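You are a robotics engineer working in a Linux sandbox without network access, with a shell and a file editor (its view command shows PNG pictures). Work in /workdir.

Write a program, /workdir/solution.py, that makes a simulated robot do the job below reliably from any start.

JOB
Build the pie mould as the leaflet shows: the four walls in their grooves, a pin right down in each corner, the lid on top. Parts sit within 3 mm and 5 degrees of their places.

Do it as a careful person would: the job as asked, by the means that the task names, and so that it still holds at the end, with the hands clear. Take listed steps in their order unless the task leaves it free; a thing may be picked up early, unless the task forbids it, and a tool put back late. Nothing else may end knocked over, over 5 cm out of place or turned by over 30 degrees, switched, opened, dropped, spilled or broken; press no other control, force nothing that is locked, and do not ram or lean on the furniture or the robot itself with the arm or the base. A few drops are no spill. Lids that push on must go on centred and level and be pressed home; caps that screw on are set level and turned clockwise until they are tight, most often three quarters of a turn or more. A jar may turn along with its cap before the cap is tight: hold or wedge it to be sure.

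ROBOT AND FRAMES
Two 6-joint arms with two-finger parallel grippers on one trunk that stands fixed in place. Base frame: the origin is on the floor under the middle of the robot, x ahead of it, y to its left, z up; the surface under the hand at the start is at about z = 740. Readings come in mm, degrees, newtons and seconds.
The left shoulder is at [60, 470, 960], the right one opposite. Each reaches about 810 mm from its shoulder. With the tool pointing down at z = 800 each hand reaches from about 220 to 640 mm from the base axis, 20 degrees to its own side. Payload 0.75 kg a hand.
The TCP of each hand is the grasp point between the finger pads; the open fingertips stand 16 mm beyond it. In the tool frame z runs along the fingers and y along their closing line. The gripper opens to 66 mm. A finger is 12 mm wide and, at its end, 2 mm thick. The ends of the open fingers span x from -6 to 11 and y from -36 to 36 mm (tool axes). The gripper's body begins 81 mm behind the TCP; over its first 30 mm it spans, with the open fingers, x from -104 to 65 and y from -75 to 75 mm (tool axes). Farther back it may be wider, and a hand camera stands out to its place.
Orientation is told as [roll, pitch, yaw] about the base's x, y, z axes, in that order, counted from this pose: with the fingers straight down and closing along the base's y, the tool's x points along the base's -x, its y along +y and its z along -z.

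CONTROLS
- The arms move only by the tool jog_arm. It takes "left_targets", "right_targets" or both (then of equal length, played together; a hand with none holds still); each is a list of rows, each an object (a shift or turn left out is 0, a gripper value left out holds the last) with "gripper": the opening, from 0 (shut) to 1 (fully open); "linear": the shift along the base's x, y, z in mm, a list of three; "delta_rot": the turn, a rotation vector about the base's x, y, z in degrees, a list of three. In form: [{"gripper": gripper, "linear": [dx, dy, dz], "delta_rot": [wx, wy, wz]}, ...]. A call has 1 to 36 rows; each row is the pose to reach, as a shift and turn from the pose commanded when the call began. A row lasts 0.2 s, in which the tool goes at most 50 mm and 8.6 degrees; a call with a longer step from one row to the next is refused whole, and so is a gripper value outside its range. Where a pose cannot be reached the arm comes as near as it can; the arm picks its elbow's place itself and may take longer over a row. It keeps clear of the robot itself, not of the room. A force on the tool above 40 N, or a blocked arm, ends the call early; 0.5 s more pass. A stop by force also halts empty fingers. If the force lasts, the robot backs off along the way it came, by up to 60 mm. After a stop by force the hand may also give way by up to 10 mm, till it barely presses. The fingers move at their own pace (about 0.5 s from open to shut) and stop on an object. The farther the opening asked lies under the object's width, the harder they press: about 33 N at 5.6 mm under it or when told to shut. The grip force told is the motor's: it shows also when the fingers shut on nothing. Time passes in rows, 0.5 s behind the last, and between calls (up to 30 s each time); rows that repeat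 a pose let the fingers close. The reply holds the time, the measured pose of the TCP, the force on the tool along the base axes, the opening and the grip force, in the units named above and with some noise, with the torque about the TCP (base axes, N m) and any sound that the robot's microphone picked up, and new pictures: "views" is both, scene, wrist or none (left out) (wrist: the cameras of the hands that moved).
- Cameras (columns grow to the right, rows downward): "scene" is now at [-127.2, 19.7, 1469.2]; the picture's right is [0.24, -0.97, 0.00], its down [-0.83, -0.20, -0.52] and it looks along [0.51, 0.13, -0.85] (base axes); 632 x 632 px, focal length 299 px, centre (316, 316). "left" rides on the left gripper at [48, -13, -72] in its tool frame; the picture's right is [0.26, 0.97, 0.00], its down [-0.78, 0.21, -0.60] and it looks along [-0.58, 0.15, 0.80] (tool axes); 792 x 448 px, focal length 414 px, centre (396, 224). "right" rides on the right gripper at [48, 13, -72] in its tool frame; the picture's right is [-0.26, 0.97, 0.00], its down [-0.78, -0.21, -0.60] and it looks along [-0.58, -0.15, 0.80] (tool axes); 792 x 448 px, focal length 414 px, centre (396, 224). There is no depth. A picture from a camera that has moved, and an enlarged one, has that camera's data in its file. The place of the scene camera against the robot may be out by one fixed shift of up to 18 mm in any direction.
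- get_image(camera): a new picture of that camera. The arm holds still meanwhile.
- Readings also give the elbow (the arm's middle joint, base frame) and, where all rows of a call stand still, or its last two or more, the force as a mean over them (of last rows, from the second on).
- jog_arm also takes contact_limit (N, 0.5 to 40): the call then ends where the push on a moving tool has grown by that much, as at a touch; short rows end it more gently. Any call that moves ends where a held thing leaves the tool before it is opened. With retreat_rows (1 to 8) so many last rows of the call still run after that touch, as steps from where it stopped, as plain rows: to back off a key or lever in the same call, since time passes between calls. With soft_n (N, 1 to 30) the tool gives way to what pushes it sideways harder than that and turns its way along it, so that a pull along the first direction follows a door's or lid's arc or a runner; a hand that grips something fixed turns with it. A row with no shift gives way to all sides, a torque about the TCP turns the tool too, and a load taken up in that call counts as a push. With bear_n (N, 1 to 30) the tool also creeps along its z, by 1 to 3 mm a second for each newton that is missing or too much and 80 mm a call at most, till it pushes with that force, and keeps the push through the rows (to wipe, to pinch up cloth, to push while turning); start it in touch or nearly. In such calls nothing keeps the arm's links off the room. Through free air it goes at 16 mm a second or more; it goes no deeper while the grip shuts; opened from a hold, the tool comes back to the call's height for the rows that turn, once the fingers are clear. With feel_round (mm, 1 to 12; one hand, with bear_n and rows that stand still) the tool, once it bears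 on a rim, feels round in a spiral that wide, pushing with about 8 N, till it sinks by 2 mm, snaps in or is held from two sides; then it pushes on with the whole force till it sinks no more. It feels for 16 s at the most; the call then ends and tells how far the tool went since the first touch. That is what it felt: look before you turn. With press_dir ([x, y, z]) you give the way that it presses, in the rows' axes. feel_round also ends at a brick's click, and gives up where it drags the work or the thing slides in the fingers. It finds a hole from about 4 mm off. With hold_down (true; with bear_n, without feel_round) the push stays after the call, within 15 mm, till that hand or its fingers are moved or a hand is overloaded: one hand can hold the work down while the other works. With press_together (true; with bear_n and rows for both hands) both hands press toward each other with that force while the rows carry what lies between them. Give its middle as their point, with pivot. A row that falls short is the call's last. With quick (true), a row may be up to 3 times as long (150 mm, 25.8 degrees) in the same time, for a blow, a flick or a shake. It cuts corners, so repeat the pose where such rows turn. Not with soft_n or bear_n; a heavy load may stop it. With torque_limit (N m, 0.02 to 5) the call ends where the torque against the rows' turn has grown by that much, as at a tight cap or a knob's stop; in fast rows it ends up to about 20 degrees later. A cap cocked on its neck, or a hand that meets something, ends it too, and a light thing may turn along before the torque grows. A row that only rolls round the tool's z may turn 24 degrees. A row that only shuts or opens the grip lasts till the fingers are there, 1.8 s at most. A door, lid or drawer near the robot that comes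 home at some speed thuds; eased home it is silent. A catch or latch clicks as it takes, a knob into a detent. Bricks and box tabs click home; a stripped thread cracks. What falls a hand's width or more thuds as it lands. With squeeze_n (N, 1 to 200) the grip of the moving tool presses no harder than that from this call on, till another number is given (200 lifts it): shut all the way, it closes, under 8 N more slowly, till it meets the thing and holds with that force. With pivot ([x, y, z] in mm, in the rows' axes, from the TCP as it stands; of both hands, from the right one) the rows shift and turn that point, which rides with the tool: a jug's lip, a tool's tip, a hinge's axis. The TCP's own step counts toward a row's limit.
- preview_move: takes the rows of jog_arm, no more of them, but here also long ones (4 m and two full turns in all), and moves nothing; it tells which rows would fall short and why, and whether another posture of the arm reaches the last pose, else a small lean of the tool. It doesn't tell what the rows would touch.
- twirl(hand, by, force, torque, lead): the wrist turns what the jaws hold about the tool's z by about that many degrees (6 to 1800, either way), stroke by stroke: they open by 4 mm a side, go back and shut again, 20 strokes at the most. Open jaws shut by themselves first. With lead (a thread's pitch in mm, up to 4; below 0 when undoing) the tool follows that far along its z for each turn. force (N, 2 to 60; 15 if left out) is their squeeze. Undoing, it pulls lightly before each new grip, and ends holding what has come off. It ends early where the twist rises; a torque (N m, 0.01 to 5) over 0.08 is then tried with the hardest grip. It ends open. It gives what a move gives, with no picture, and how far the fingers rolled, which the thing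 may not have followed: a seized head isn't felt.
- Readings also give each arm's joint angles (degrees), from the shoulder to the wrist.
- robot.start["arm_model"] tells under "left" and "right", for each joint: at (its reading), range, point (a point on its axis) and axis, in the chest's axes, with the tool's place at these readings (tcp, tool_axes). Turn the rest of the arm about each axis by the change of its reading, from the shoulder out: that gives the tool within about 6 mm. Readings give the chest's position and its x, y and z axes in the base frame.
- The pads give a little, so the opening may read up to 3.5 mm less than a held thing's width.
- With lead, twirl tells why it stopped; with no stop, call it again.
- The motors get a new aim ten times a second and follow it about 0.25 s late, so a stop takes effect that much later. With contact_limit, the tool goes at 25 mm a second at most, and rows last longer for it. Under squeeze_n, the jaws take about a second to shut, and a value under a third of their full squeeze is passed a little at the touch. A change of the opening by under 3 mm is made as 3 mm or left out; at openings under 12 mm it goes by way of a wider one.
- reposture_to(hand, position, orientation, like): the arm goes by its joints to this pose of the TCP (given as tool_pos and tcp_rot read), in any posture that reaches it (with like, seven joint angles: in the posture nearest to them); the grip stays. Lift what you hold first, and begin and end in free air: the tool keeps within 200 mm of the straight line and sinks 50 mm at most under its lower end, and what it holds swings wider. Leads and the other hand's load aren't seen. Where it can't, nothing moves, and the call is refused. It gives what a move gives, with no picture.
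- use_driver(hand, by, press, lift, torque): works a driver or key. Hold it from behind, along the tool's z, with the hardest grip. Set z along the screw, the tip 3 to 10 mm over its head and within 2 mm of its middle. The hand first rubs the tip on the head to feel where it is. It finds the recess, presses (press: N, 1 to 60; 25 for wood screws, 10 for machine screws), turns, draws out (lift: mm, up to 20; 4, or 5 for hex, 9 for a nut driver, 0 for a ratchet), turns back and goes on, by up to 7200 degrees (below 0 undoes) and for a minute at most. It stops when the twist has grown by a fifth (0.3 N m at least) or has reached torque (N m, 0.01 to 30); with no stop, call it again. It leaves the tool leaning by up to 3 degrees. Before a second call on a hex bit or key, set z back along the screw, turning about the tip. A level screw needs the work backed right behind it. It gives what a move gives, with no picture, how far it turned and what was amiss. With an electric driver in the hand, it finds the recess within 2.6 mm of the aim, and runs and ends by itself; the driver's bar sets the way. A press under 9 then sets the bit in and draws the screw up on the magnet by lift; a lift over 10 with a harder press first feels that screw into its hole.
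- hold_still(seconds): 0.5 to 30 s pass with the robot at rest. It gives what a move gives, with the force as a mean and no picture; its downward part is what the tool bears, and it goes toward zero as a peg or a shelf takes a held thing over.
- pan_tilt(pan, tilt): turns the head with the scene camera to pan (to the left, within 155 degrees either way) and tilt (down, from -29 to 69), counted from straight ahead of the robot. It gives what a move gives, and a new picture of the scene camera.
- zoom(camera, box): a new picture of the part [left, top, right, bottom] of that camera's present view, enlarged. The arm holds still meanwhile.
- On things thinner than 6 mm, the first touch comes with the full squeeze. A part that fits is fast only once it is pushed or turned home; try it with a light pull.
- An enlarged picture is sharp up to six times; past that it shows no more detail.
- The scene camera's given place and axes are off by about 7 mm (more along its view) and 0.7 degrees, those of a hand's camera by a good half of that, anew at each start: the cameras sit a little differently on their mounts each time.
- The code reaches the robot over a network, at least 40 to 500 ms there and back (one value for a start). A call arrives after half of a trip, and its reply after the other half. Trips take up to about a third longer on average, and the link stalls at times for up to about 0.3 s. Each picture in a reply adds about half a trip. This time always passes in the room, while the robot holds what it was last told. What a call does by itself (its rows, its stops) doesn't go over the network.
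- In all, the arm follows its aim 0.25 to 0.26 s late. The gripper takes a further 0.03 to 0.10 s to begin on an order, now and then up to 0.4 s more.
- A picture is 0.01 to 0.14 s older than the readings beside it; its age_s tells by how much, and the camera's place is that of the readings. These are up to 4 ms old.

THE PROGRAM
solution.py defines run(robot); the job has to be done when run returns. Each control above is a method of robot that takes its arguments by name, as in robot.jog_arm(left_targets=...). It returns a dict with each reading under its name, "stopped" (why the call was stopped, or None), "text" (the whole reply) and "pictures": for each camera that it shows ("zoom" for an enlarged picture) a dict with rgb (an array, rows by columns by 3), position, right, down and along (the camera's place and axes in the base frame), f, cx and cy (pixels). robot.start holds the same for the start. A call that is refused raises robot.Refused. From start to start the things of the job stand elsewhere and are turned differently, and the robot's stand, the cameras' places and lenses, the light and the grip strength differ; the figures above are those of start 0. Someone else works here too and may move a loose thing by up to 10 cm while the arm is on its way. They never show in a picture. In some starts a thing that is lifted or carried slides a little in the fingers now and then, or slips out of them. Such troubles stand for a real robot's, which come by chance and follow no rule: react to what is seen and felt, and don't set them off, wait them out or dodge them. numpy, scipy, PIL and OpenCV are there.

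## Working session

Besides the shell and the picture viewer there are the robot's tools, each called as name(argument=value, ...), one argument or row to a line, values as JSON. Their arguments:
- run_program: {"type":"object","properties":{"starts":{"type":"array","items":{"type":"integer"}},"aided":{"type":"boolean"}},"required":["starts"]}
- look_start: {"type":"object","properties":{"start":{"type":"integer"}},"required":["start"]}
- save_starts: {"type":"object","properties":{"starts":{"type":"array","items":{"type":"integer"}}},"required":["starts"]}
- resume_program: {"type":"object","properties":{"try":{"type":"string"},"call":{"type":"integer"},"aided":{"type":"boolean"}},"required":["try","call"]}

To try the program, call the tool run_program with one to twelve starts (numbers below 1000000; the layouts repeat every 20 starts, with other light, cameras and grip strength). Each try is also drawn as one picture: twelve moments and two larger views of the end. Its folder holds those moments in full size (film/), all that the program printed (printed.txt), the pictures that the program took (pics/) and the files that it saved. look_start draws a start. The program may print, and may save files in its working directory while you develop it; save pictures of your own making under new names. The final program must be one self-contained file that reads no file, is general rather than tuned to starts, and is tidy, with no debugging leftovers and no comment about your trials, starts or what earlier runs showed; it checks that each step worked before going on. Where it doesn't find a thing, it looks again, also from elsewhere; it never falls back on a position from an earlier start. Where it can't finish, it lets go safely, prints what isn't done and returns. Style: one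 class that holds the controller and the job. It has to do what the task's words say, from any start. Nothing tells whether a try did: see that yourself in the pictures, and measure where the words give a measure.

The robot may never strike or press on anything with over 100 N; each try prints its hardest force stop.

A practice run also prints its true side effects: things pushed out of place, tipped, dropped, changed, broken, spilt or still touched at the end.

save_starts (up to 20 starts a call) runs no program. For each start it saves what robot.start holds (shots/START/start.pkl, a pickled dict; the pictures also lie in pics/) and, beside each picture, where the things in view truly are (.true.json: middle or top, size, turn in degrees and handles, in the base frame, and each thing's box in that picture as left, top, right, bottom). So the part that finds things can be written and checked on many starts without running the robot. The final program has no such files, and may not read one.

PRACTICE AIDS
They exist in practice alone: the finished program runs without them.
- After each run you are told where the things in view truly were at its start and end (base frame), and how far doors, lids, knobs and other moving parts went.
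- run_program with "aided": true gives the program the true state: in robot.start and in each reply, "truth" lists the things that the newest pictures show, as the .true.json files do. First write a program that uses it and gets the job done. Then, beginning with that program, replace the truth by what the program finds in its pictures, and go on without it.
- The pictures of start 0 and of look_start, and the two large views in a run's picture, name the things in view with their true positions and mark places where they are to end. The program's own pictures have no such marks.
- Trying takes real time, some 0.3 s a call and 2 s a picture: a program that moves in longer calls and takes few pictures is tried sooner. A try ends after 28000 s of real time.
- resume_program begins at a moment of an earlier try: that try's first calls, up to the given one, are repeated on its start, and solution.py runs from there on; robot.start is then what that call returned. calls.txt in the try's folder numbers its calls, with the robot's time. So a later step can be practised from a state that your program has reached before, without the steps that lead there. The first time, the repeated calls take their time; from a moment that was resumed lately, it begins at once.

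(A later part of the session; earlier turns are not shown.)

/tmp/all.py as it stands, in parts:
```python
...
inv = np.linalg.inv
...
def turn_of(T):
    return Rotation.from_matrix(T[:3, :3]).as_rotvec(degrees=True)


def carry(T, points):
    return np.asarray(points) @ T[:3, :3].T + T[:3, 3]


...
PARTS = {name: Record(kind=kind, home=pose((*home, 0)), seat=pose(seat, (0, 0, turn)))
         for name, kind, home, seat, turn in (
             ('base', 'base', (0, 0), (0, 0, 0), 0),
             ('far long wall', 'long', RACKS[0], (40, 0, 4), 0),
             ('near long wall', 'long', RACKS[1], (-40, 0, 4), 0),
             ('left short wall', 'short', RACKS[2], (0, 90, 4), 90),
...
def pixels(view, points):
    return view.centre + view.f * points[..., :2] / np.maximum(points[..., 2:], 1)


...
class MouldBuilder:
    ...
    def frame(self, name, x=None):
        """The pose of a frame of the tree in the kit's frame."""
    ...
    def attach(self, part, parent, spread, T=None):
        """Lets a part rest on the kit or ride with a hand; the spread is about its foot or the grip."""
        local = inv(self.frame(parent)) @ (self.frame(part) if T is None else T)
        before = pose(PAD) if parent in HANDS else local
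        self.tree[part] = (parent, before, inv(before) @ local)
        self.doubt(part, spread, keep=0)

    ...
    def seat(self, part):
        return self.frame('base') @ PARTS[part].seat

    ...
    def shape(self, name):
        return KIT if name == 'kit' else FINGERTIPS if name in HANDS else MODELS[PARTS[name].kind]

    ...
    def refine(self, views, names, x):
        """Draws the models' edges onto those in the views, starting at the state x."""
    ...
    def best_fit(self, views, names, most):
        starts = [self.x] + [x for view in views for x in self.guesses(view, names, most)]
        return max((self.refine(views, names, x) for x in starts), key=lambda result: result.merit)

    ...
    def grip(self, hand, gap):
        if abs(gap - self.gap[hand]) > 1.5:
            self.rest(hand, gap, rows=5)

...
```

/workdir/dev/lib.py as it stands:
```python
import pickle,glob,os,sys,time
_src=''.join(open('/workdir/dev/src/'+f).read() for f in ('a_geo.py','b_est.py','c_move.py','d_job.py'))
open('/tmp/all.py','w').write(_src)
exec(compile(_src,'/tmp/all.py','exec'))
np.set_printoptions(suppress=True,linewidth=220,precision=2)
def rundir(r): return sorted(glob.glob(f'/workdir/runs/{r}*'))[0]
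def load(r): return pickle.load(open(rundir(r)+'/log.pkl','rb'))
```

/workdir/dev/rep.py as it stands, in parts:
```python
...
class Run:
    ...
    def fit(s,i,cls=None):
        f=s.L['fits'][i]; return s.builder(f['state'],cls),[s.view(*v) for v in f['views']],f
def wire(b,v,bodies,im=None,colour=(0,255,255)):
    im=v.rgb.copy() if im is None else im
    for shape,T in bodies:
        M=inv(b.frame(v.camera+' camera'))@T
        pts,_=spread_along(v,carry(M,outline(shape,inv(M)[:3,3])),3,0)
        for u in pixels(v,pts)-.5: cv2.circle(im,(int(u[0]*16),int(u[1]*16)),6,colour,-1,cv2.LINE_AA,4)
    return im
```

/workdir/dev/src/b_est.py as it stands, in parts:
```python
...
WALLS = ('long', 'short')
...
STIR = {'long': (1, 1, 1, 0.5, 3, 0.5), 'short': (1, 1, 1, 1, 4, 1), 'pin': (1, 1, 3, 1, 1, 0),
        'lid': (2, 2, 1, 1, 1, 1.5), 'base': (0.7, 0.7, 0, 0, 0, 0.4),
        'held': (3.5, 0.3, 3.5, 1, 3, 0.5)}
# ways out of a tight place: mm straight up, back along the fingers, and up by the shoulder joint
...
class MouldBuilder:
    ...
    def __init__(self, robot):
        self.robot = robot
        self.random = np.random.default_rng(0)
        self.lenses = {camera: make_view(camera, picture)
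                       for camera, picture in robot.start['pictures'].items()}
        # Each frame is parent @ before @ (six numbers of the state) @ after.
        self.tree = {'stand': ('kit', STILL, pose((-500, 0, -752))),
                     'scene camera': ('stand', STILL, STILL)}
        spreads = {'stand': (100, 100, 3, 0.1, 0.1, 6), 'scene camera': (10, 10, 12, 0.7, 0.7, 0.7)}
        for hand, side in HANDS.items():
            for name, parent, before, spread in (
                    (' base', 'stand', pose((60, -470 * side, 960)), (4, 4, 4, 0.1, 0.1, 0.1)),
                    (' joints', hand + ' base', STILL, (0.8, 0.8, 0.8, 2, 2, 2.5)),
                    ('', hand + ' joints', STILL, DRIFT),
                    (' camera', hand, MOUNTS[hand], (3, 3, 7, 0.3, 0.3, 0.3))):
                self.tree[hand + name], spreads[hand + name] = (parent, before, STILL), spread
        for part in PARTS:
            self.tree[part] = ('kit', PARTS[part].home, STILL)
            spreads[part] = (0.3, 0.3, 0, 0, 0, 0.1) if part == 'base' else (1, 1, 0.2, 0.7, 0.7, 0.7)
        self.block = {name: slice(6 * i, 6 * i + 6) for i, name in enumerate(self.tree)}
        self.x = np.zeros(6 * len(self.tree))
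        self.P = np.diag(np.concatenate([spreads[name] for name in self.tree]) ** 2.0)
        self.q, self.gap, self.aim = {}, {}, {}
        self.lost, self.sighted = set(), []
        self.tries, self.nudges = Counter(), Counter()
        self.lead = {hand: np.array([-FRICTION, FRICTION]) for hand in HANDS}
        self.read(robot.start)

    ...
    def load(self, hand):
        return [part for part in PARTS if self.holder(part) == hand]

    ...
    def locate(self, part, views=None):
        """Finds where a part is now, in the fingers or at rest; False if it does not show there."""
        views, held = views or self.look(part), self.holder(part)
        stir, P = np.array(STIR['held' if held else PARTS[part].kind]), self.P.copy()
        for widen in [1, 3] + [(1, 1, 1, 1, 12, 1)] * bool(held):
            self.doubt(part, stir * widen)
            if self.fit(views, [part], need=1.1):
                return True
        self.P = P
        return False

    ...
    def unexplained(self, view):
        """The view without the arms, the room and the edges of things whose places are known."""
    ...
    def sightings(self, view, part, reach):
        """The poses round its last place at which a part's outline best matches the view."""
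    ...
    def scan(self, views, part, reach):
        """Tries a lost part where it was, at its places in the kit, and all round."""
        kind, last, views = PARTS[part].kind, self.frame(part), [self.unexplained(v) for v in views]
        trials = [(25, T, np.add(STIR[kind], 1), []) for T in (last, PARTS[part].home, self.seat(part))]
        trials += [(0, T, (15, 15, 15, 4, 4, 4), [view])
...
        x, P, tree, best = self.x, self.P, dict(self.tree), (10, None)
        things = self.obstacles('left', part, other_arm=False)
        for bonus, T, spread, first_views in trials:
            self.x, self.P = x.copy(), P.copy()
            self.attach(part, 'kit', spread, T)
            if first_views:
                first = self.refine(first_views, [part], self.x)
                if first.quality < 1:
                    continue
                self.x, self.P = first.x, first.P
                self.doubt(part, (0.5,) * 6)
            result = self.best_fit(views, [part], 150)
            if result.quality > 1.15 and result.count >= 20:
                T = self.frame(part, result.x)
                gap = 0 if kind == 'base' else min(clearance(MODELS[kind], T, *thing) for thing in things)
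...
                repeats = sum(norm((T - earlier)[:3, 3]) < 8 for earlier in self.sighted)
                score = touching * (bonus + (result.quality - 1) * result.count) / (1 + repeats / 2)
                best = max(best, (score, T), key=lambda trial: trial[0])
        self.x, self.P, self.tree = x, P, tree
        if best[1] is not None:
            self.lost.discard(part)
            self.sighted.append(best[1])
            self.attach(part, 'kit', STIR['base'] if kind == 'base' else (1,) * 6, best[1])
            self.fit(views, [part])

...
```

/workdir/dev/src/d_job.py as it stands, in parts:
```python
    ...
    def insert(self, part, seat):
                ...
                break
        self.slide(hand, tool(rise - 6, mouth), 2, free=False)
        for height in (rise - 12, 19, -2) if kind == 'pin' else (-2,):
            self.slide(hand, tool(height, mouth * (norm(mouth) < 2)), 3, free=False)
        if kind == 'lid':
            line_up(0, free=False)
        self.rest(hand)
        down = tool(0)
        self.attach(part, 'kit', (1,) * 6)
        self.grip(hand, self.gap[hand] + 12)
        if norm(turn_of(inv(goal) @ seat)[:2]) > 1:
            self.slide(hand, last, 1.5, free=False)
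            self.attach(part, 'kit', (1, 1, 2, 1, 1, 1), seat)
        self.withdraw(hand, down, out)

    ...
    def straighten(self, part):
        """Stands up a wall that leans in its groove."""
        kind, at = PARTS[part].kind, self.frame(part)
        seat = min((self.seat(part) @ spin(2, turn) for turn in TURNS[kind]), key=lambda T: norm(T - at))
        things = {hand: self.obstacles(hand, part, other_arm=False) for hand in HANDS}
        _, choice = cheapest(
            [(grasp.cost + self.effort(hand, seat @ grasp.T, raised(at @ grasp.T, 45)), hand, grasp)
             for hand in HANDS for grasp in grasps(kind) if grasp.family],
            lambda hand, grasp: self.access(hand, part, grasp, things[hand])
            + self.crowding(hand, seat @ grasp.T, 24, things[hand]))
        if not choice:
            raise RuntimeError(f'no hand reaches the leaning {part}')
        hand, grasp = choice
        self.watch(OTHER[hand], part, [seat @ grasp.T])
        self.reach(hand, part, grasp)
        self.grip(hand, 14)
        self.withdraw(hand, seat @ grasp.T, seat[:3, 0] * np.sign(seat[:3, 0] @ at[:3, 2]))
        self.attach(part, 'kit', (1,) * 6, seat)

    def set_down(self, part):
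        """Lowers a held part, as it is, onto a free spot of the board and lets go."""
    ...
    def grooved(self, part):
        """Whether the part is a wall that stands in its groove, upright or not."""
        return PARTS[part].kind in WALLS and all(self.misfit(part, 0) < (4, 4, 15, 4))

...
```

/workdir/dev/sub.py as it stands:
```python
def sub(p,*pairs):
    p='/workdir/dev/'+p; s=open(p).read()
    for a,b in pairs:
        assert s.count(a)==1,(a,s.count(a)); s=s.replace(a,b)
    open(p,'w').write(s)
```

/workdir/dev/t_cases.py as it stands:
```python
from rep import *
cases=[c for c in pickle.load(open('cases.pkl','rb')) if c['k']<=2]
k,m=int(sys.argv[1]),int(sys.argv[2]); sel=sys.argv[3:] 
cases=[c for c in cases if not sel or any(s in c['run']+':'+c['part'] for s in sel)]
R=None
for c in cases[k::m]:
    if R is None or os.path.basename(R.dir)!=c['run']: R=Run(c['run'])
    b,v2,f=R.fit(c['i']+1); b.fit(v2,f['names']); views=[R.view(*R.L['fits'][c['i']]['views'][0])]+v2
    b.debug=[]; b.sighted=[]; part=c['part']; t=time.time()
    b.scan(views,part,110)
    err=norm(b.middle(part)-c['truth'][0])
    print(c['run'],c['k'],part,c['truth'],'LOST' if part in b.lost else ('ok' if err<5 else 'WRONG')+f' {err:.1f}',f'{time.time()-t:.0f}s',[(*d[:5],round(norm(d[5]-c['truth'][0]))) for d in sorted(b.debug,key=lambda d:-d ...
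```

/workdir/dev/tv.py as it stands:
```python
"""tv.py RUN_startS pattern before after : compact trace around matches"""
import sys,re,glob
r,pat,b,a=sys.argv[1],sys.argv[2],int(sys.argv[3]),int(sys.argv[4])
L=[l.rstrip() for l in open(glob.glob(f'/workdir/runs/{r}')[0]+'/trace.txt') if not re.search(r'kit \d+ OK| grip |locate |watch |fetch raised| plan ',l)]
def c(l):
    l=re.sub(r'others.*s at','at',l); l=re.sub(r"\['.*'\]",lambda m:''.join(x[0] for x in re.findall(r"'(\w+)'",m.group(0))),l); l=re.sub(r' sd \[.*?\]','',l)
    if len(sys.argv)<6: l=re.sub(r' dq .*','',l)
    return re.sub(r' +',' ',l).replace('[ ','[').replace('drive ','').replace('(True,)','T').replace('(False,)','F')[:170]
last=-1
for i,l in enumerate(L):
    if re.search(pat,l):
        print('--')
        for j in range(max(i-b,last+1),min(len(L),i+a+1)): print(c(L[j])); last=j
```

View /tmp/m.png

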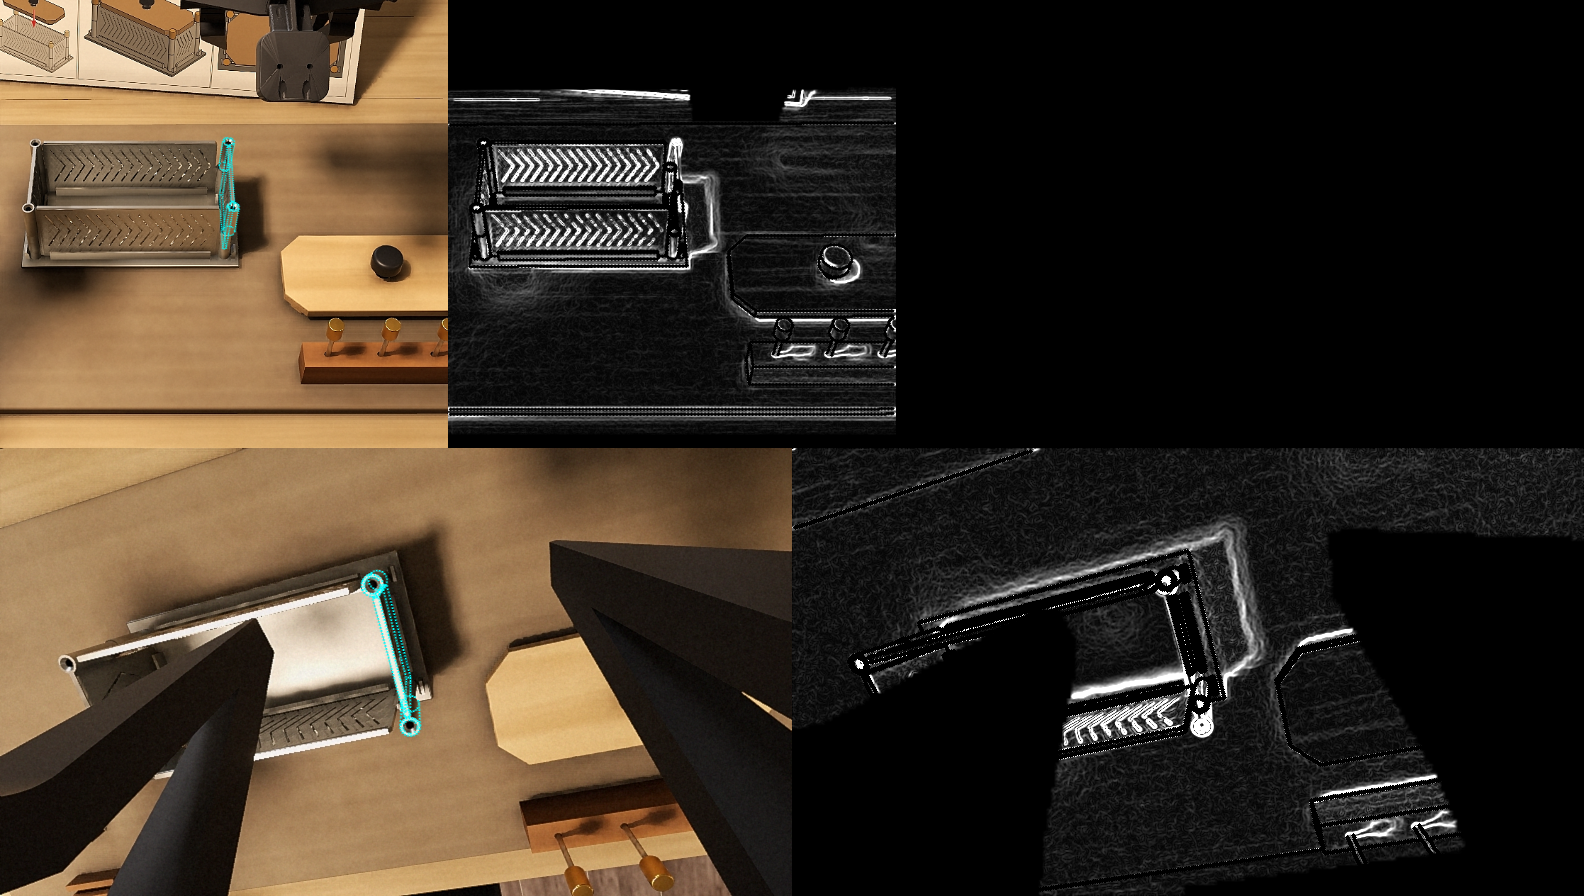

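```bash
cd /workdir/dev && python3 tv.py 018_start70 'work_on raised' 9 9 | grep -v "gap\|back_off\|review"; python3 tv.py 018_start72 'work_on raised' 9 12 | grep -v "gap\|back_off\|review";  python3 tv.py 018_start64 'work_on raised' 12 16 | grep -v "gap\|back_off\|review"
```

```text
--
[163 353s] fetch left short wall
[163 353s] pick left left short wall
[163 353s] reach left left short wall
[165 362s] left rows 5 () at [-8.5 93.1 106.3] miss [-1.6 0.2 -3.2]
[168 362s] fit#97 srl left short wall 1 OK q 1.31 n 452 m 313 chi 10 at [-0.1 85.1 4.3] turn [-3.7 0.1 -0.3] | err [-0.1 -2.6 0.2] tilt 3.7/0 yaw 0.0
[168 362s] reach raised RuntimeError('the left short wall is in its place after all')
[168 362s] pick raised RuntimeError('the left short wall is in its place after all')
[168 362s] work_on raised RuntimeError('the left short wall is in its place after all')
[168 362s] recover left short wall
[170 366s] work_on left short wall
[170 366s] search left short wall
[172 380s] left rows 59 () at [21.9 107.5 204.8] miss [-1.8 0.3 -0.8]
[174 380s] scan left short wall 110
--
[178 412s] right rows 38 () at [51.4 -77.7 115.9] miss [1.5 0.6 0.5]
[181 412s] fit#105 srl left short wall 1 BAD q 0.92 n 336 m 102 chi 9 at [123. -56.6 45.8] turn [-103.6 76.9 -16.4] | err [145.2 -129.1 -16.4] tilt 128.2/0 yaw 0.0
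[181 412s] fit#106 srl left short wall 1 BAD q 0.97 n 314 m 111 chi 9 at [123. -56.6 45.8] turn [-103.6 76.9 -16.4] | err [145.2 -129.1 -16.4] tilt 128.2/0 yaw 0.0
[182 418s] right rows 7 () at [28.3 -125.8 143.4] miss [0.7 0.2 2.4]
[185 418s] fit#110 srl left short wall 1 BAD q 0.87 n 358 m 89 chi 9 at [123. -56.6 45.8] turn [-103.6 76.9 -16.4] | err [145.2 -129.1 -16.4] tilt 128.2/0 yaw 0.0
[185 418s] fit#111 srl left short wall 1 BAD q 0.89 n 346 m 95 chi 9 at [123. -56.6 45.8] turn [-103.6 76.9 -16.4] | err [145.2 -129.1 -16.4] tilt 128.2/0 yaw 0.0
[185 418s] reach raised RuntimeError('the left short wall or the base is not where it was')
[185 418s] pick raised RuntimeError('the left short wall or the base is not where it was')
[185 418s] work_on raised RuntimeError('the left short wall or the base is not where it was')
[185 418s] recover left short wall
[187 424s] work_on left short wall
[187 424s] search left short wall
[189 437s] right rows 52 () at [129.8 -66. 207.8] miss [0. 0.1 5.1]
[191 437s] scan left short wall 110
--
[351 812s] right rows 51 () at [-69. -235.7 77.7] miss [1.4 0.1 1.2]
[354 812s] fit#203 srl lid 1 BAD q 0.18 n 657 m -286 chi 12 at [-70.3 -235.2 -0.1] turn [-0. 0.3 0. ] | err [-64.2 23.8 -0.1] tilt 0.3/0 yaw -89.0
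[354 812s] fit#204 srl lid 1 BAD q 0.58 n 513 m -26 chi 24 at [-70.3 -235.2 -0.1] turn [-0. 0.3 0. ] | err [-64.2 23.8 -0.1] tilt 0.3/0 yaw -89.0
[355 819s] right rows 6 () at [-91.1 -268.3 122.2] miss [-1.1 1.7 1.8]
[358 819s] fit#208 srl lid 1 BAD q 0.16 n 674 m -302 chi 12 at [-70.3 -235.2 -0.1] turn [-0. 0.3 0. ] | err [-64.2 23.8 -0.1] tilt 0.3/0 yaw -89.0
[358 819s] fit#209 srl lid 1 BAD q 0.38 n 503 m -127 chi 25 at [-70.3 -235.2 -0.1] turn [-0. 0.3 0. ] | err [-64.2 23.8 -0.1] tilt 0.3/0 yaw -89.0
[358 819s] reach raised RuntimeError('the lid or the base is not where it was')
[358 819s] pick raised RuntimeError('the lid or the base is not where it was')
[358 819s] work_on raised RuntimeError('the lid or the base is not where it was')
[358 819s] recover lid
[360 825s] work_on lid
[360 825s] search lid
[361 828s] left rows 11 () at [-27.2 160.9 180.1] miss [-0.6 1.1 -0.7]
[362 836s] right rows 31 () at [-53.6 -262.3 207.2] miss [1.1 -0.6 1.4]
[364 836s] scan lid 110
[364 836s] fit#212 sr lid 1 OK q 1.89 n 443 m 572 chi 1 at [-5.6 -259. -0.6] turn [0.2 0.2 0.8] | err [0.5 -0. -0.6] tilt 0.3/0 yaw -89.0
--
[153 381s] left rows 49 () at [1.8 -108.3 101.3] miss [2.7 0. 6. ]
[156 381s] fit#90 srl right short wall 1 OK q 1.56 n 403 m 384 chi 2 at [2.7 -109. 41.4] turn [0.2 -0.9 1.1] | err [0.1 -0.2 0.4] tilt 0.9/1 yaw 1.0
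[157 387s] left rows 7 T at [-1.2 -99.3 83.2] miss [-0.6 0.3 -1.1]
[158 389s] left rows 2 T at [-0.3 -98.8 83.1] miss [0.3 0.9 -1.3]
[159 391s] left rows 2 T at [-0.3 -100. 83.6] miss [0.3 -0.2 -0.8]
[160 394s] left rows 5 T at [-0.9 -90.4 80.7] miss [-0.3 -0.6 -1.7]
[163 394s] fit#94 srl right short wall 1 OK q 1.55 n 417 m 392 chi 4 at [-0.3 -89.8 20.3] turn [-0.1 -0. -0.2] | err [-0.3 0.3 0.3] tilt 0.1/1 yaw 0.0
[164 400s] left rows 7 F at [-0.1 -90.8 73. ] miss [0.4 -0.9 4.6]
[165 403s] left rows 6 F at [0.2 -91.1 72.2] miss [0.6 -1.2 9.6]
[165 403s] insert raised RuntimeError('something is in the way of the left hand')
[165 403s] work_on raised RuntimeError('something is in the way of the left hand')
[165 403s] recover right short wall
[168 408s] left rows 8 F at [0.4 -90.9 97.6] miss [0.2 -0.2 0.3]
[169 411s] left rows 8 F at [0.6 -91.5 123.6] miss [0.2 -0.5 1. ]
[169 411s] work_on right short wall
[169 411s] fetch right short wall
[169 411s] insert right short wall
[170 415s] left rows 9 () at [-0.1 -108.3 104.8] miss [0.4 -0.4 8.4]
[173 415s] fit#98 srl right short wall 1 OK q 1.49 n 418 m 370 chi 2 at [0.4 -109.3 45.1] turn [-0.3 -0.1 0.1] | err [-0.7 -0.1 0.1] tilt 0.4/1 yaw 0.0
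[174 422s] left rows 8 T at [0.9 -100.3 85. ] miss [1.3 -0.5 0.7]
[175 424s] left rows 2 T at [-1. -99.1 85. ] miss [-0.4 0.7 0.6]
[176 426s] left rows 5 T at [-1. -90.4 81.1] miss [-0.5 -0.7 -1.2]
```

```bash
cd /workdir/dev && python3 tv.py 018_start70 '^\[163 .*fetch left short' 48 0 | grep -v "gap\|back_off"
```

```text
--
[111 255s] pick left left short wall
[111 255s] reach left left short wall
[112 262s] left rows 30 () at [-44.9 295.5 105.9] miss [-0.6 0.3 -0.3]
[115 262s] fit#70 srl left short wall 1 OK q 1.57 n 538 m 520 chi 2 at [-45.2 295.5 0.3] turn [0.1 0.6 -89.8] | err [-0. 0.3 0.3] tilt 0.6/0 yaw -90.0
[117 270s] left rows 7 T at [-46. 296.2 83.5] miss [-1.3 1.1 -2.8]
[118 272s] left rows 8 T at [-46.1 295.3 61.2] miss [-1.1 0.2 -0.2]
[120 277s] left rows 8 F at [-45.5 295.3 88.6] miss [-1. 0.4 -2.8]
[120 277s] insert left short wall
[123 298s] left rows 84 () at [-0.6 108.1 98.3] miss [-0.8 0.5 0.8]
[126 298s] review
[126 298s] fit#74 srl left short wall 1 OK q 1.34 n 383 m 284 chi 1 at [-0.7 108.3 37.3] turn [0.1 -0.1 -0.3] | err [0.3 0.2 0.3] tilt 0.1/0 yaw 0.0
[127 303s] left rows 6 T at [-1.1 100.8 84. ] miss [-0.4 0.7 -1.3]
[128 305s] left rows 2 T at [1.3 98.3 87.3] miss [1.9 -1.7 2. ]
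[129 307s] left rows 3 T at [-3.1 102.2 80.5] miss [-2.3 2.1 -4.7]
[130 309s] left rows 4 T at [-0. 99.3 84. ] miss [0.6 -0.7 -1.3]
[131 310s] left rows 2 T at [-1.8 99.9 83.3] miss [-1.1 -0.1 -2. ]
[132 313s] left rows 5 T at [0.3 89.6 85.4] miss [0.9 -0.4 2.1]
[133 315s] left rows 2 T at [-1.6 91.8 80.3] miss [-0.8 1.6 -3. ]
[134 317s] left rows 3 T at [-0.6 90.3 86.3] miss [0.1 0.2 3. ]
[137 317s] review
[137 317s] fit#78 srl left short wall 1 OK q 1.44 n 372 m 313 chi 1 at [-0.3 91.7 25.4] turn [0.5 -0.5 0.2] | err [-0.6 0.4 -0.6] tilt 0.7/0 yaw 0.0
[138 321s] left rows 3 T at [0.5 91.2 82.8] miss [0.8 1.3 -0.6]
[139 323s] left rows 2 T at [0.6 89.3 82.5] miss [0.9 -0.6 -1. ]
[140 325s] left rows 2 T at [0.4 89.6 82.8] miss [0.8 -0.3 -0.6]
[141 327s] left rows 2 T at [0.7 89.3 85.5] miss [1.1 -0.6 2.1]
[142 328s] left rows 3 T at [0.3 89.7 85.4] miss [0.7 -0.2 2. ]
[145 328s] review
[145 328s] fit#82 srl left short wall 1 OK q 1.44 n 362 m 298 chi 7 at [-1.2 88.9 15.4] turn [-0.9 0.6 0.2] | err [-0.9 0.5 0.4] tilt 1.0/1 yaw 0.0
[146 334s] left rows 4 T at [0.7 89.5 95.7] miss [0.3 -0.5 4.2]
[147 336s] left rows 3 T at [0.7 89.6 92.9] miss [0.2 -0.5 1.3]
[150 336s] review
[150 336s] fit#86 srl left short wall 1 OK q 1.37 n 374 m 286 chi 1 at [0.5 89.4 22.4] turn [0.4 -0.3 -0.2] | err [-0.7 0.2 0.4] tilt 0.5/0 yaw 0.0
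[151 341s] left rows 8 F at [0.3 89.4 75.7] miss [-0.1 -0.7 -2.2]
[152 343s] left rows 3 F at [0.7 89.9 73. ] miss [0.3 -0.2 1.1]
[154 346s] withdraw left
[155 348s] left rows 5 T at [-1.2 85.8 74.8] miss [-1.5 0.6 0.9]
[156 350s] left rows 2 T at [-0.4 84.7 72.5] miss [-0.8 -2.4 -1.4]
[157 353s] left rows 9 T at [-1. 84.8 101. ] miss [-0.6 0.2 -6.5]
[160 353s] review
[160 353s] fit#90 srl left short wall 1 OK q 1.36 n 409 m 291 chi 27 at [-1.3 82.6 3.9] turn [-5.8 1.2 -0.3] | err [-0.6 -3.8 -0.3] tilt 5.9/0 yaw 0.0
[163 353s] review
[163 353s] work_on left short wall
[163 353s] fetch left short wall
```

```bash
cd /workdir/dev && grep "fit#90 \|fit#97 " ../runs/018_start70/trace.txt | cut -c1-200 && cat > t_dbg.py <<'EOF'
from rep import *
R=Run('018_start70'); part='left short wall'
b,views,f=R.fit(90)
print(b.frame(part)[:3,3],turn_of(b.frame(part)),np.sqrt(np.diag(b.P)[b.block[part]]))
r=b.refine(views,[part],b.x); print(r.quality,r.count,r.merit,b.frame(part,r.x)[:3,3])
x0=b.x.copy()
r2=b.best_fit(views,[part],400); print(r2.quality,r2.count,r2.merit,b.frame(part,r2.x)[:3,3])
b.attach(part,'kit',(.5,.5,.3,.5,3,.5),b.seat(part)); r=b.best_fit(views,[part],400); print(r.quality,r.count,r.merit,b.frame(part,r.x)[:3,3],turn_of(b.frame(part,r.x)))
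Tt=b.frame(part,r.x)
b,views,f=R.fit(90); Tw=b.frame(part,r2.x)
rows=[]
for v in views:
    c=pixels(v,carry(inv(b.frame(v.camera+' camera')),carry(Tt,(0,0,36)))).astype(int)
    ims=[v.rgb.copy(),wire(b,v,[(b.shape(part),Tt)]),wire(b,v,[(b.shape(part),Tw)],colour=(255,0,255))]
    rows.append(np.hstack([cv2.resize(np.pad(i,((130,130),(130,130),(0,0)))[c[1]:c[1]+260,c[0]:c[0]+260],(390,390)) for i in ims]))
cv2.imwrite('/tmp/m.png',np.vstack(rows)[...,::-1])
EOF
OMP_NUM_THREADS=1 python3 t_dbg.py
```

```text
[160 353s]   fit#90 ['scene158', 'right159', 'left160'] left short wall 1 OK q 1.36 n 409 m 291 chi 27 others [286, 284] 0.7s at [-1.3 82.6  3.9] turn [-5.8  1.2 -0.3] sd [0.1 0.1 0.1] | err [-0.6 -3.
[168 362s]      fit#97 ['scene166', 'right167', 'left168'] left short wall 1 OK q 1.31 n 452 m 313 chi 10 others [311, 305] 0.7s at [-0.1 85.1  4.3] turn [-3.7  0.1 -0.3] sd [0.1 0.1 0.1] | err [-0.1 
[ 0.63 89.19  3.19] [-0.31 -0.2  89.76] [1.41 1.41 1.41 1.41 4.12 1.41]
1.3199094140893894 374 267.5905586455656 [-0.85 89.93  4.16]
1.358904960196307 409 291.47726670475214 [-1.33 82.61  3.88]
1.3298073529915844 374 272.7072537668865 [-0.07 89.96  4.07] [ 0.01 -0.15 89.84]
```

View /tmp/m.png

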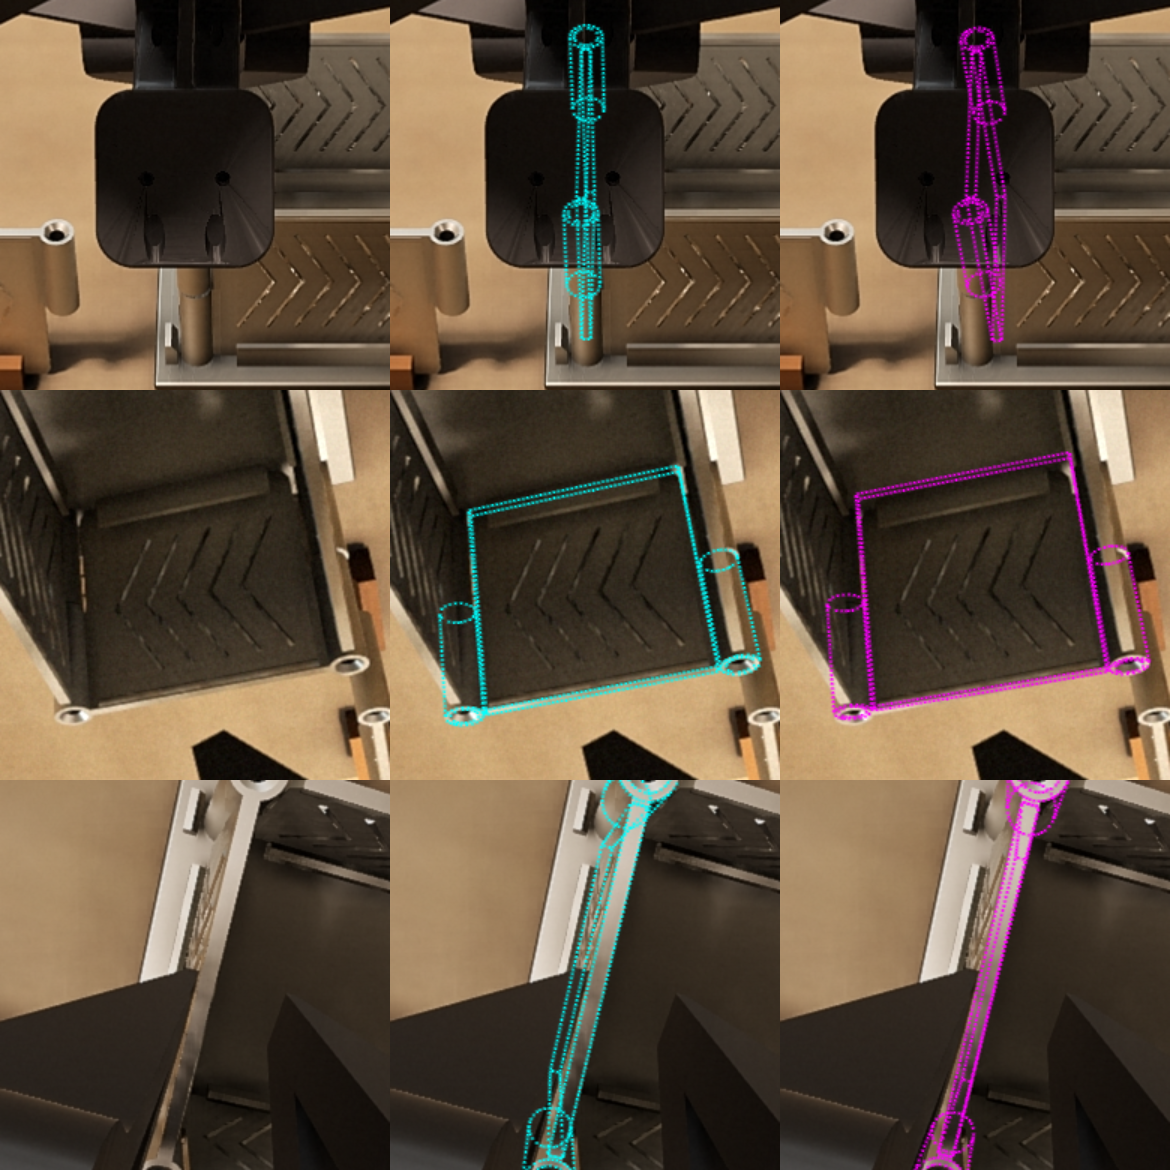

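```bash
cd /workdir/dev && python3 - <<'EOF'
from sub import sub
sub('src/b_est.py',
("""        'held': (3.5, 0.3, 3.5, 1, 3, 0.5)}""",
 """        'grooved': (0.3, 0.7, 0.3, 0.3, 3.5, 0.3), 'held': (3.5, 0.3, 3.5, 1, 3, 0.5)}"""),
("""        stir, P = np.array(STIR['held' if held else PARTS[part].kind]), self.P.copy()
""","""        manner = 'held' if held else 'grooved' if self.grooved(part) else PARTS[part].kind
        stir, P = np.array(STIR[manner]), self.P.copy()
"""),
("""            if self.fit(views, [part], need=1.1):
                return True
""","""            if self.fit(views, [part], need=1.1):
                self.last_sure.pop(part, None)
                return True
"""),
("self.lost, self.sighted = set(), []","self.lost, self.sighted, self.last_sure = set(), [], {}"),
("""        kind, last, views = PARTS[part].kind, self.frame(part), [self.unexplained(v) for v in views]
        trials = [(25, T, np.add(STIR[kind], 1), []) for T in (last, PARTS[part].home, self.seat(part))]
        trials += [(0, T, (15, 15, 15, 4, 4, 4), [view])
                   for view in views for T in self.sightings(view, part, reach)]
""","""        kind, last, masked = PARTS[part].kind, self.frame(part), [self.unexplained(v) for v in views]
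        stir = np.add(STIR['grooved'], 0.3) if kind in WALLS else np.add(STIR[kind], 1)
        trials = [(T, stir, None) for T in (last, PARTS[part].home, self.seat(part))]
        trials += [(T, (15, 15, 15, 4, 4, 4), view)
                   for view in masked for T in self.sightings(view, part, reach)]
"""),
("""        for bonus, T, spread, first_views in trials:
""","""        for T, spread, seen_in in trials:
"""),
("""            if first_views:
                first = self.refine(first_views, [part], self.x)
""","""            if seen_in:
                first = self.refine([seen_in], [part], self.x)
"""),
("""            result = self.best_fit(views, [part], 150)
""","""            result = self.best_fit(masked if seen_in else views, [part], 150)
"""),
("""                touching = gap < 4 and (bonus > 0 or gap > -7)
""","""                touching = gap < 4 and (gap > -7 or not seen_in)
"""),
("""                score = touching * (bonus + (result.quality - 1) * result.count) / (1 + repeats / 2)
""","""                score = touching * (result.quality - 1) * result.count / (1 + repeats / 2)
                self.debug.append((round(score), 0 if seen_in else 25, round(result.quality, 2), result.count, round(gap), carry(T, self.shape(part).centre)))
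"""),
("""            self.sighted.append(best[1])
""","""            self.sighted.append(best[1])
            self.last_sure[part] = last
"""),
)
sub('src/d_job.py',
("""        self.attach(part, 'kit', (1,) * 6)
        self.grip(hand, self.gap[hand] + 12)
""","""        self.attach(part, 'kit', *((STIR['grooved'], goal) if kind in WALLS else [(1,) * 6]))
        self.grip(hand, self.gap[hand] + 12)
"""),
("""            self.attach(part, 'kit', (1, 1, 2, 1, 1, 1), seat)
""","""            self.attach(part, 'kit', STIR['grooved'], seat)
"""),
("""        self.attach(part, 'kit', (1,) * 6, seat)

""","""        self.attach(part, 'kit', STIR['grooved'], seat)

"""),
("""            self.attach(part, 'kit', (1,) * 6)
            self.lost.add(part)
        for hand in sorted""","""            self.attach(part, 'kit', (1,) * 6, self.last_sure.pop(part, None))
            self.lost.add(part)
        for hand in sorted"""),
)
EOF
sed -i 's/b.debug=\[\]; b.sighted=\[\];/b.debug=[]; b.sighted=[]; b.last_sure={};/' t_cases.py
export OMP_NUM_THREADS=1; python3 mkcases.py 016 018 > /tmp/cases.txt; python3 - <<'EOF'
import pickle
c=pickle.load(open('cases.pkl','rb')); c=[x for x in c if x['truth'] is not None and x['truth'][0][2]>-20]; pickle.dump(c,open('cases.pkl','wb')); print(len([x for x in c if x['k']<=2]))
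EOF
(python3 t_cases.py 0 2 > /tmp/c0.txt 2>&1 & python3 t_cases.py 1 2 > /tmp/c1.txt 2>&1; wait; cat /tmp/c0.txt /tmp/c1.txt | sort | sed 's/array//; s/np.int64//g; s/  */ /g' | cut -c1-190)
```

```text
32
016_start40 1 left short wall (([-10., 117., 23.]), 52) ok 0.5 9s [(108, 0, (1.34), 319, -1, 1), (104, 0, (1.33), 318, -1, 1), (103, 0, (1.32), 319, -1, 1), (45, 0, (1.4), 112, -2, 172)]
016_start40 2 left short wall (([-10., 117., 23.]), 52) ok 0.3 10s [(63, 0, (1.18), 348, -1, 0), (63, 0, (1.18), 347, -1, 0), (62, 0, (1.18), 349, -1, 0), (0, 0, (1.39), 134, 16, 172)]
016_start43 1 left short wall (([ 11., 139., 11.]), 82) ok 0.1 9s [(152, 0, (1.62), 247, 0, 0), (140, 0, (1.56), 250, 1, 0), (92, 0, (1.38), 240, -2, 1), (82, 0, (1.32), 254, -4, 0)]
016_start44 1 left short wall (([ 11., 124., 12.]), 79) ok 0.8 8s [(95, 0, (1.34), 275, 0, 1), (94, 0, (1.34), 276, 0, 1), (0, 0, (1.44), 123, 16, 167), (0, 0, (1.45), 113, 5, 175)]
016_start44 2 left short wall (([ 11., 124., 12.]), 79) ok 1.1 9s [(115, 0, (1.42), 274, -1, 1), (113, 0, (1.41), 275, -1, 1), (64, 0, (1.23), 278, -4, 1), (61, 0, (1.22), 277, -3, 1)]
016_start46 1 far long wall (([-87., 217., 15.]), 90) ok 1.3 11s [(205, 0, (1.44), 466, 0, 2), (205, 0, (1.44), 466, 0, 2), (190, 0, (1.4), 473, 0, 2), (185, 0, (1.38), 484, 0, 2)]
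016_start46 1 near right pin (([-140., -244., 5.]), 86) ok 1.1 6s [(37, 0, (1.64), 58, -1, 1), (20, 0, (1.47), 42, -4, 5)]
016_start46 2 near right pin (([-140., -244., 5.]), 86) ok 2.8 6s [(29, 25, (1.48), 60, -3, 3), (29, 0, (1.48), 60, -3, 2), (15, 0, (1.23), 65, -2, 2)]
016_start48 1 lid (([ -58., -265., 21.]), 0) ok 1.8 8s [(403, 0, (1.91), 442, -1, 2), (403, 0, (1.91), 442, -1, 2), (403, 0, (1.91), 442, -1, 2), (403, 0, (1.91), 442, -1, 2)]
016_start48 1 near long wall (([-150., 209., 36.]), 0) ok 0.4 12s [(247, 0, (1.55), 448, 0, 0), (244, 0, (1.54), 448, 1, 0), (224, 0, (1.53), 425, 0, 1), (141, 0, (1.32), 442, -1, 2)]
016_start48 1 near right pin (([-140., -268., 5.]), 86) LOST 7s []
016_start48 2 lid (([ -58., -265., 21.]), 0) ok 1.6 9s [(412, 0, (1.84), 489, 0, 1), (408, 0, (1.83), 491, 0, 1), (381, 0, (1.86), 445, -1, 2), (381, 0, (1.86), 444, -1, 2)]
016_start49 1 far long wall (([-100., 248., 50.]), 0) ok 0.8 12s [(251, 0, (1.51), 493, 1, 1), (151, 0, (1.32), 475, 1, 7), (135, 0, (1.27), 503, 2, 7), (130, 0, (1.27), 483, 2, 8)]
016_start49 1 near left pin (([-166., -216., 40.]), 2) ok 0.7 5s [(29, 25, (1.49), 60, -11, 1), (29, 25, (1.48), 60, -11, 1), (25, 0, (1.47), 54, -6, 6), (19, 0, (1.38), 49, -3, 9)]
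016_start49 1 near right pin (([-132., -133., 5.]), 86) ok 1.5 5s [(57, 0, (1.57), 100, 1, 2), (54, 0, (1.54), 100, 0, 1)]
016_start50 1 near long wall (([-68., 3., 11.]), 105) ok 0.9 11s [(220, 0, (1.44), 497, -1, 2), (208, 0, (1.44), 471, 0, 1), (0, 0, (1.36), 235, -13, 20), (0, 0, (1.78), 211, -14, 19)]
016_start51 1 near left pin (([-32., 79., 53.]), 11) WRONG 7.9 5s [(14, 0, (1.26), 53, 1, 8), (14, 0, (1.27), 52, 1, 8), (13, 0, (1.26), 52, 1, 8), (12, 0, (1.23), 53, 1, 8)]
016_start51 1 near long wall (([-99., 91., 5.]), 90) ok 1.2 13s [(303, 0, (1.6), 505, 0, 1), (298, 0, (1.59), 505, 0, 1), (294, 0, (1.58), 507, 0, 1), (292, 0, (1.58), 502, -1, 2)]
016_start51 2 near left pin (([-32., 79., 53.]), 11) WRONG 153.9 7s [(35, 0, (1.48), 72, -2, 154), (29, 0, (1.49), 60, -3, 154), (28, 0, (1.52), 54, -4, 142)]
016_start52 1 left short wall (([ -6., 179., 9.]), 77) ok 0.9 10s [(62, 0, (1.33), 188, 0, 1), (38, 0, (1.16), 229, -4, 1)]
016_start52 1 lid (([ 8., -181., 53.]), 24) ok 1.4 10s [(354, 0, (1.73), 486, -1, 1), (352, 0, (1.73), 484, -1, 1), (352, 0, (1.73), 485, -1, 1), (349, 0, (1.72), 485, -1, 1)]
016_start52 2 left short wall (([ -6., 179., 9.]), 77) ok 2.4 9s [(63, 0, (1.26), 239, -2, 2), (49, 0, (1.22), 218, -4, 4), (49, 0, (1.22), 219, -4, 4), (0, 0, (1.65), 66, -18, 19)]
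016_start52 2 lid (([ 8., -181., 53.]), 24) ok 1.9 10s [(331, 0, (1.74), 447, -2, 2), (330, 0, (1.74), 447, -2, 2), (329, 0, (1.74), 446, -2, 2), (323, 0, (1.72), 446, -2, 2)]
016_start57 1 left short wall (([-68., 384., -2.]), 97) ok 1.1 11s [(137, 0, (1.49), 282, 0, 1), (137, 0, (1.46), 295, 0, 1), (137, 0, (1.47), 292, 0, 1), (136, 0, (1.46), 292, 0, 1)]
016_start57 1 near long wall (([-100., 0., 36.]), 0) ok 0.4 13s [(293, 25, (1.61), 484, 0, 1), (124, 0, (1.34), 367, -3, 2), (86, 0, (1.23), 377, -3, 6), (68, 0, (1.17), 391, -2, 8)]
016_start57 2 near long wall (([-101., 0., 36.]), 0) ok 1.2 12s [(254, 25, (1.52), 488, 0, 1), (80, 0, (1.21), 375, -4, 5), (72, 0, (1.2), 366, -4, 4)]
018_start65 1 right short wall (([ 0., -92., 40.]), 3) ok 0.2 9s [(137, 25, (1.53), 257, 0, 0), (137, 25, (1.54), 254, 0, 0), (36, 0, (1.41), 87, 0, 167), (31, 0, (1.28), 110, 2, 159)]
018_start65 2 right short wall (([ 0., -92., 40.]), 3) ok 0.4 8s [(105, 25, (1.55), 192, 0, 0)]
018_start68 1 near long wall (([-145., 209., 36.]), 0) ok 1.2 13s [(239, 0, (1.55), 435, 0, 1), (204, 0, (1.53), 383, -1, 1), (101, 0, (1.29), 348, -4, 4), (86, 0, (1.19), 447, 0, 5)]
018_start70 1 left short wall (([ 0., 90., 40.]), 0) ok 0.6 7s [(114, 25, (1.45), 254, 0, 0), (101, 25, (1.43), 233, -1, 3), (61, 0, (1.48), 127, -2, 195), (0, 0, (1.28), 145, 13, 159)]
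018_start70 2 left short wall (([ 0., 90., 40.]), 0) ok 0.8 8s [(72, 25, (1.57), 126, -2, 0)]
018_start72 1 lid (([ -6., -259., 21.]), 0) ok 1.4 9s [(396, 0, (1.89), 443, -1, 1), (396, 0, (1.89), 443, -1, 1), (396, 0, (1.89), 443, -1, 1), (396, 0, (1.89), 443, -1, 1)]
```

```bash
cd /workdir/dev && python3 tv.py 018_start68 'work_on raised' 12 0 | grep -v "gap\|back_off\|review"; cat > t_dbg.py <<'EOF'
from rep import *
rows=[]
for run,i,part in (('018_start65',108,'right short wall'),('018_start70',101,'left short wall')):
    R=Run(run)
    i=next(k for k in range(i-3,i+5) if R.L['fits'][k]['names']==[part] and len(R.L['fits'][k]['views'])==2)
    b,views,f=R.fit(i)
    b.lost.add(part)
    ims=[]
    for v in views[:1]:
        u=b.unexplained(v); g=np.clip(np.sqrt((u.gx**2+u.gy**2).sum(2))*120,0,255).astype(np.uint8)
        ims+= [wire(b,v,[(b.shape(part),b.frame(part))]),np.dstack([g]*3)]
    rows.append(np.hstack([i[:330] for i in ims]))
cv2.imwrite('/tmp/m.png',np.vstack(rows)[...,::-1])
EOF
OMP_NUM_THREADS=1 python3 t_dbg.py
```

```text
--
[57 146s] left rows 17 () at [-163.8 234.7 106.1] miss [0.9 -0.4 1.1]
[59 146s] fit#39 sl near long wall 1 OK q 1.66 n 454 m 479 chi 3 at [-165.4 235.7 0.6] turn [0.1 0.3 0. ] | err [-0.2 0.6 0.6] tilt 0.4/0 yaw -90.0
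[61 151s] left rows 7 T at [-164.9 235.9 84.7] miss [-0.1 0.3 -0.8]
[62 154s] left rows 8 T at [-164.2 234.4 59.9] miss [0.8 -1.1 -0.6]
[64 159s] left rows 8 F at [-165.2 234.6 91. ] miss [-0.4 0.1 0.8]
[64 159s] insert near long wall
[66 164s] insert raised RuntimeError('the left arm fell short: stopped in row 13 (left hand): the held thing left the tool; the commanded pose is now the measured one')
[66 164s] work_on raised RuntimeError('the left arm fell short: stopped in row 13 (left hand): the held thing left the tool; the commanded pose is now the measured one')
```

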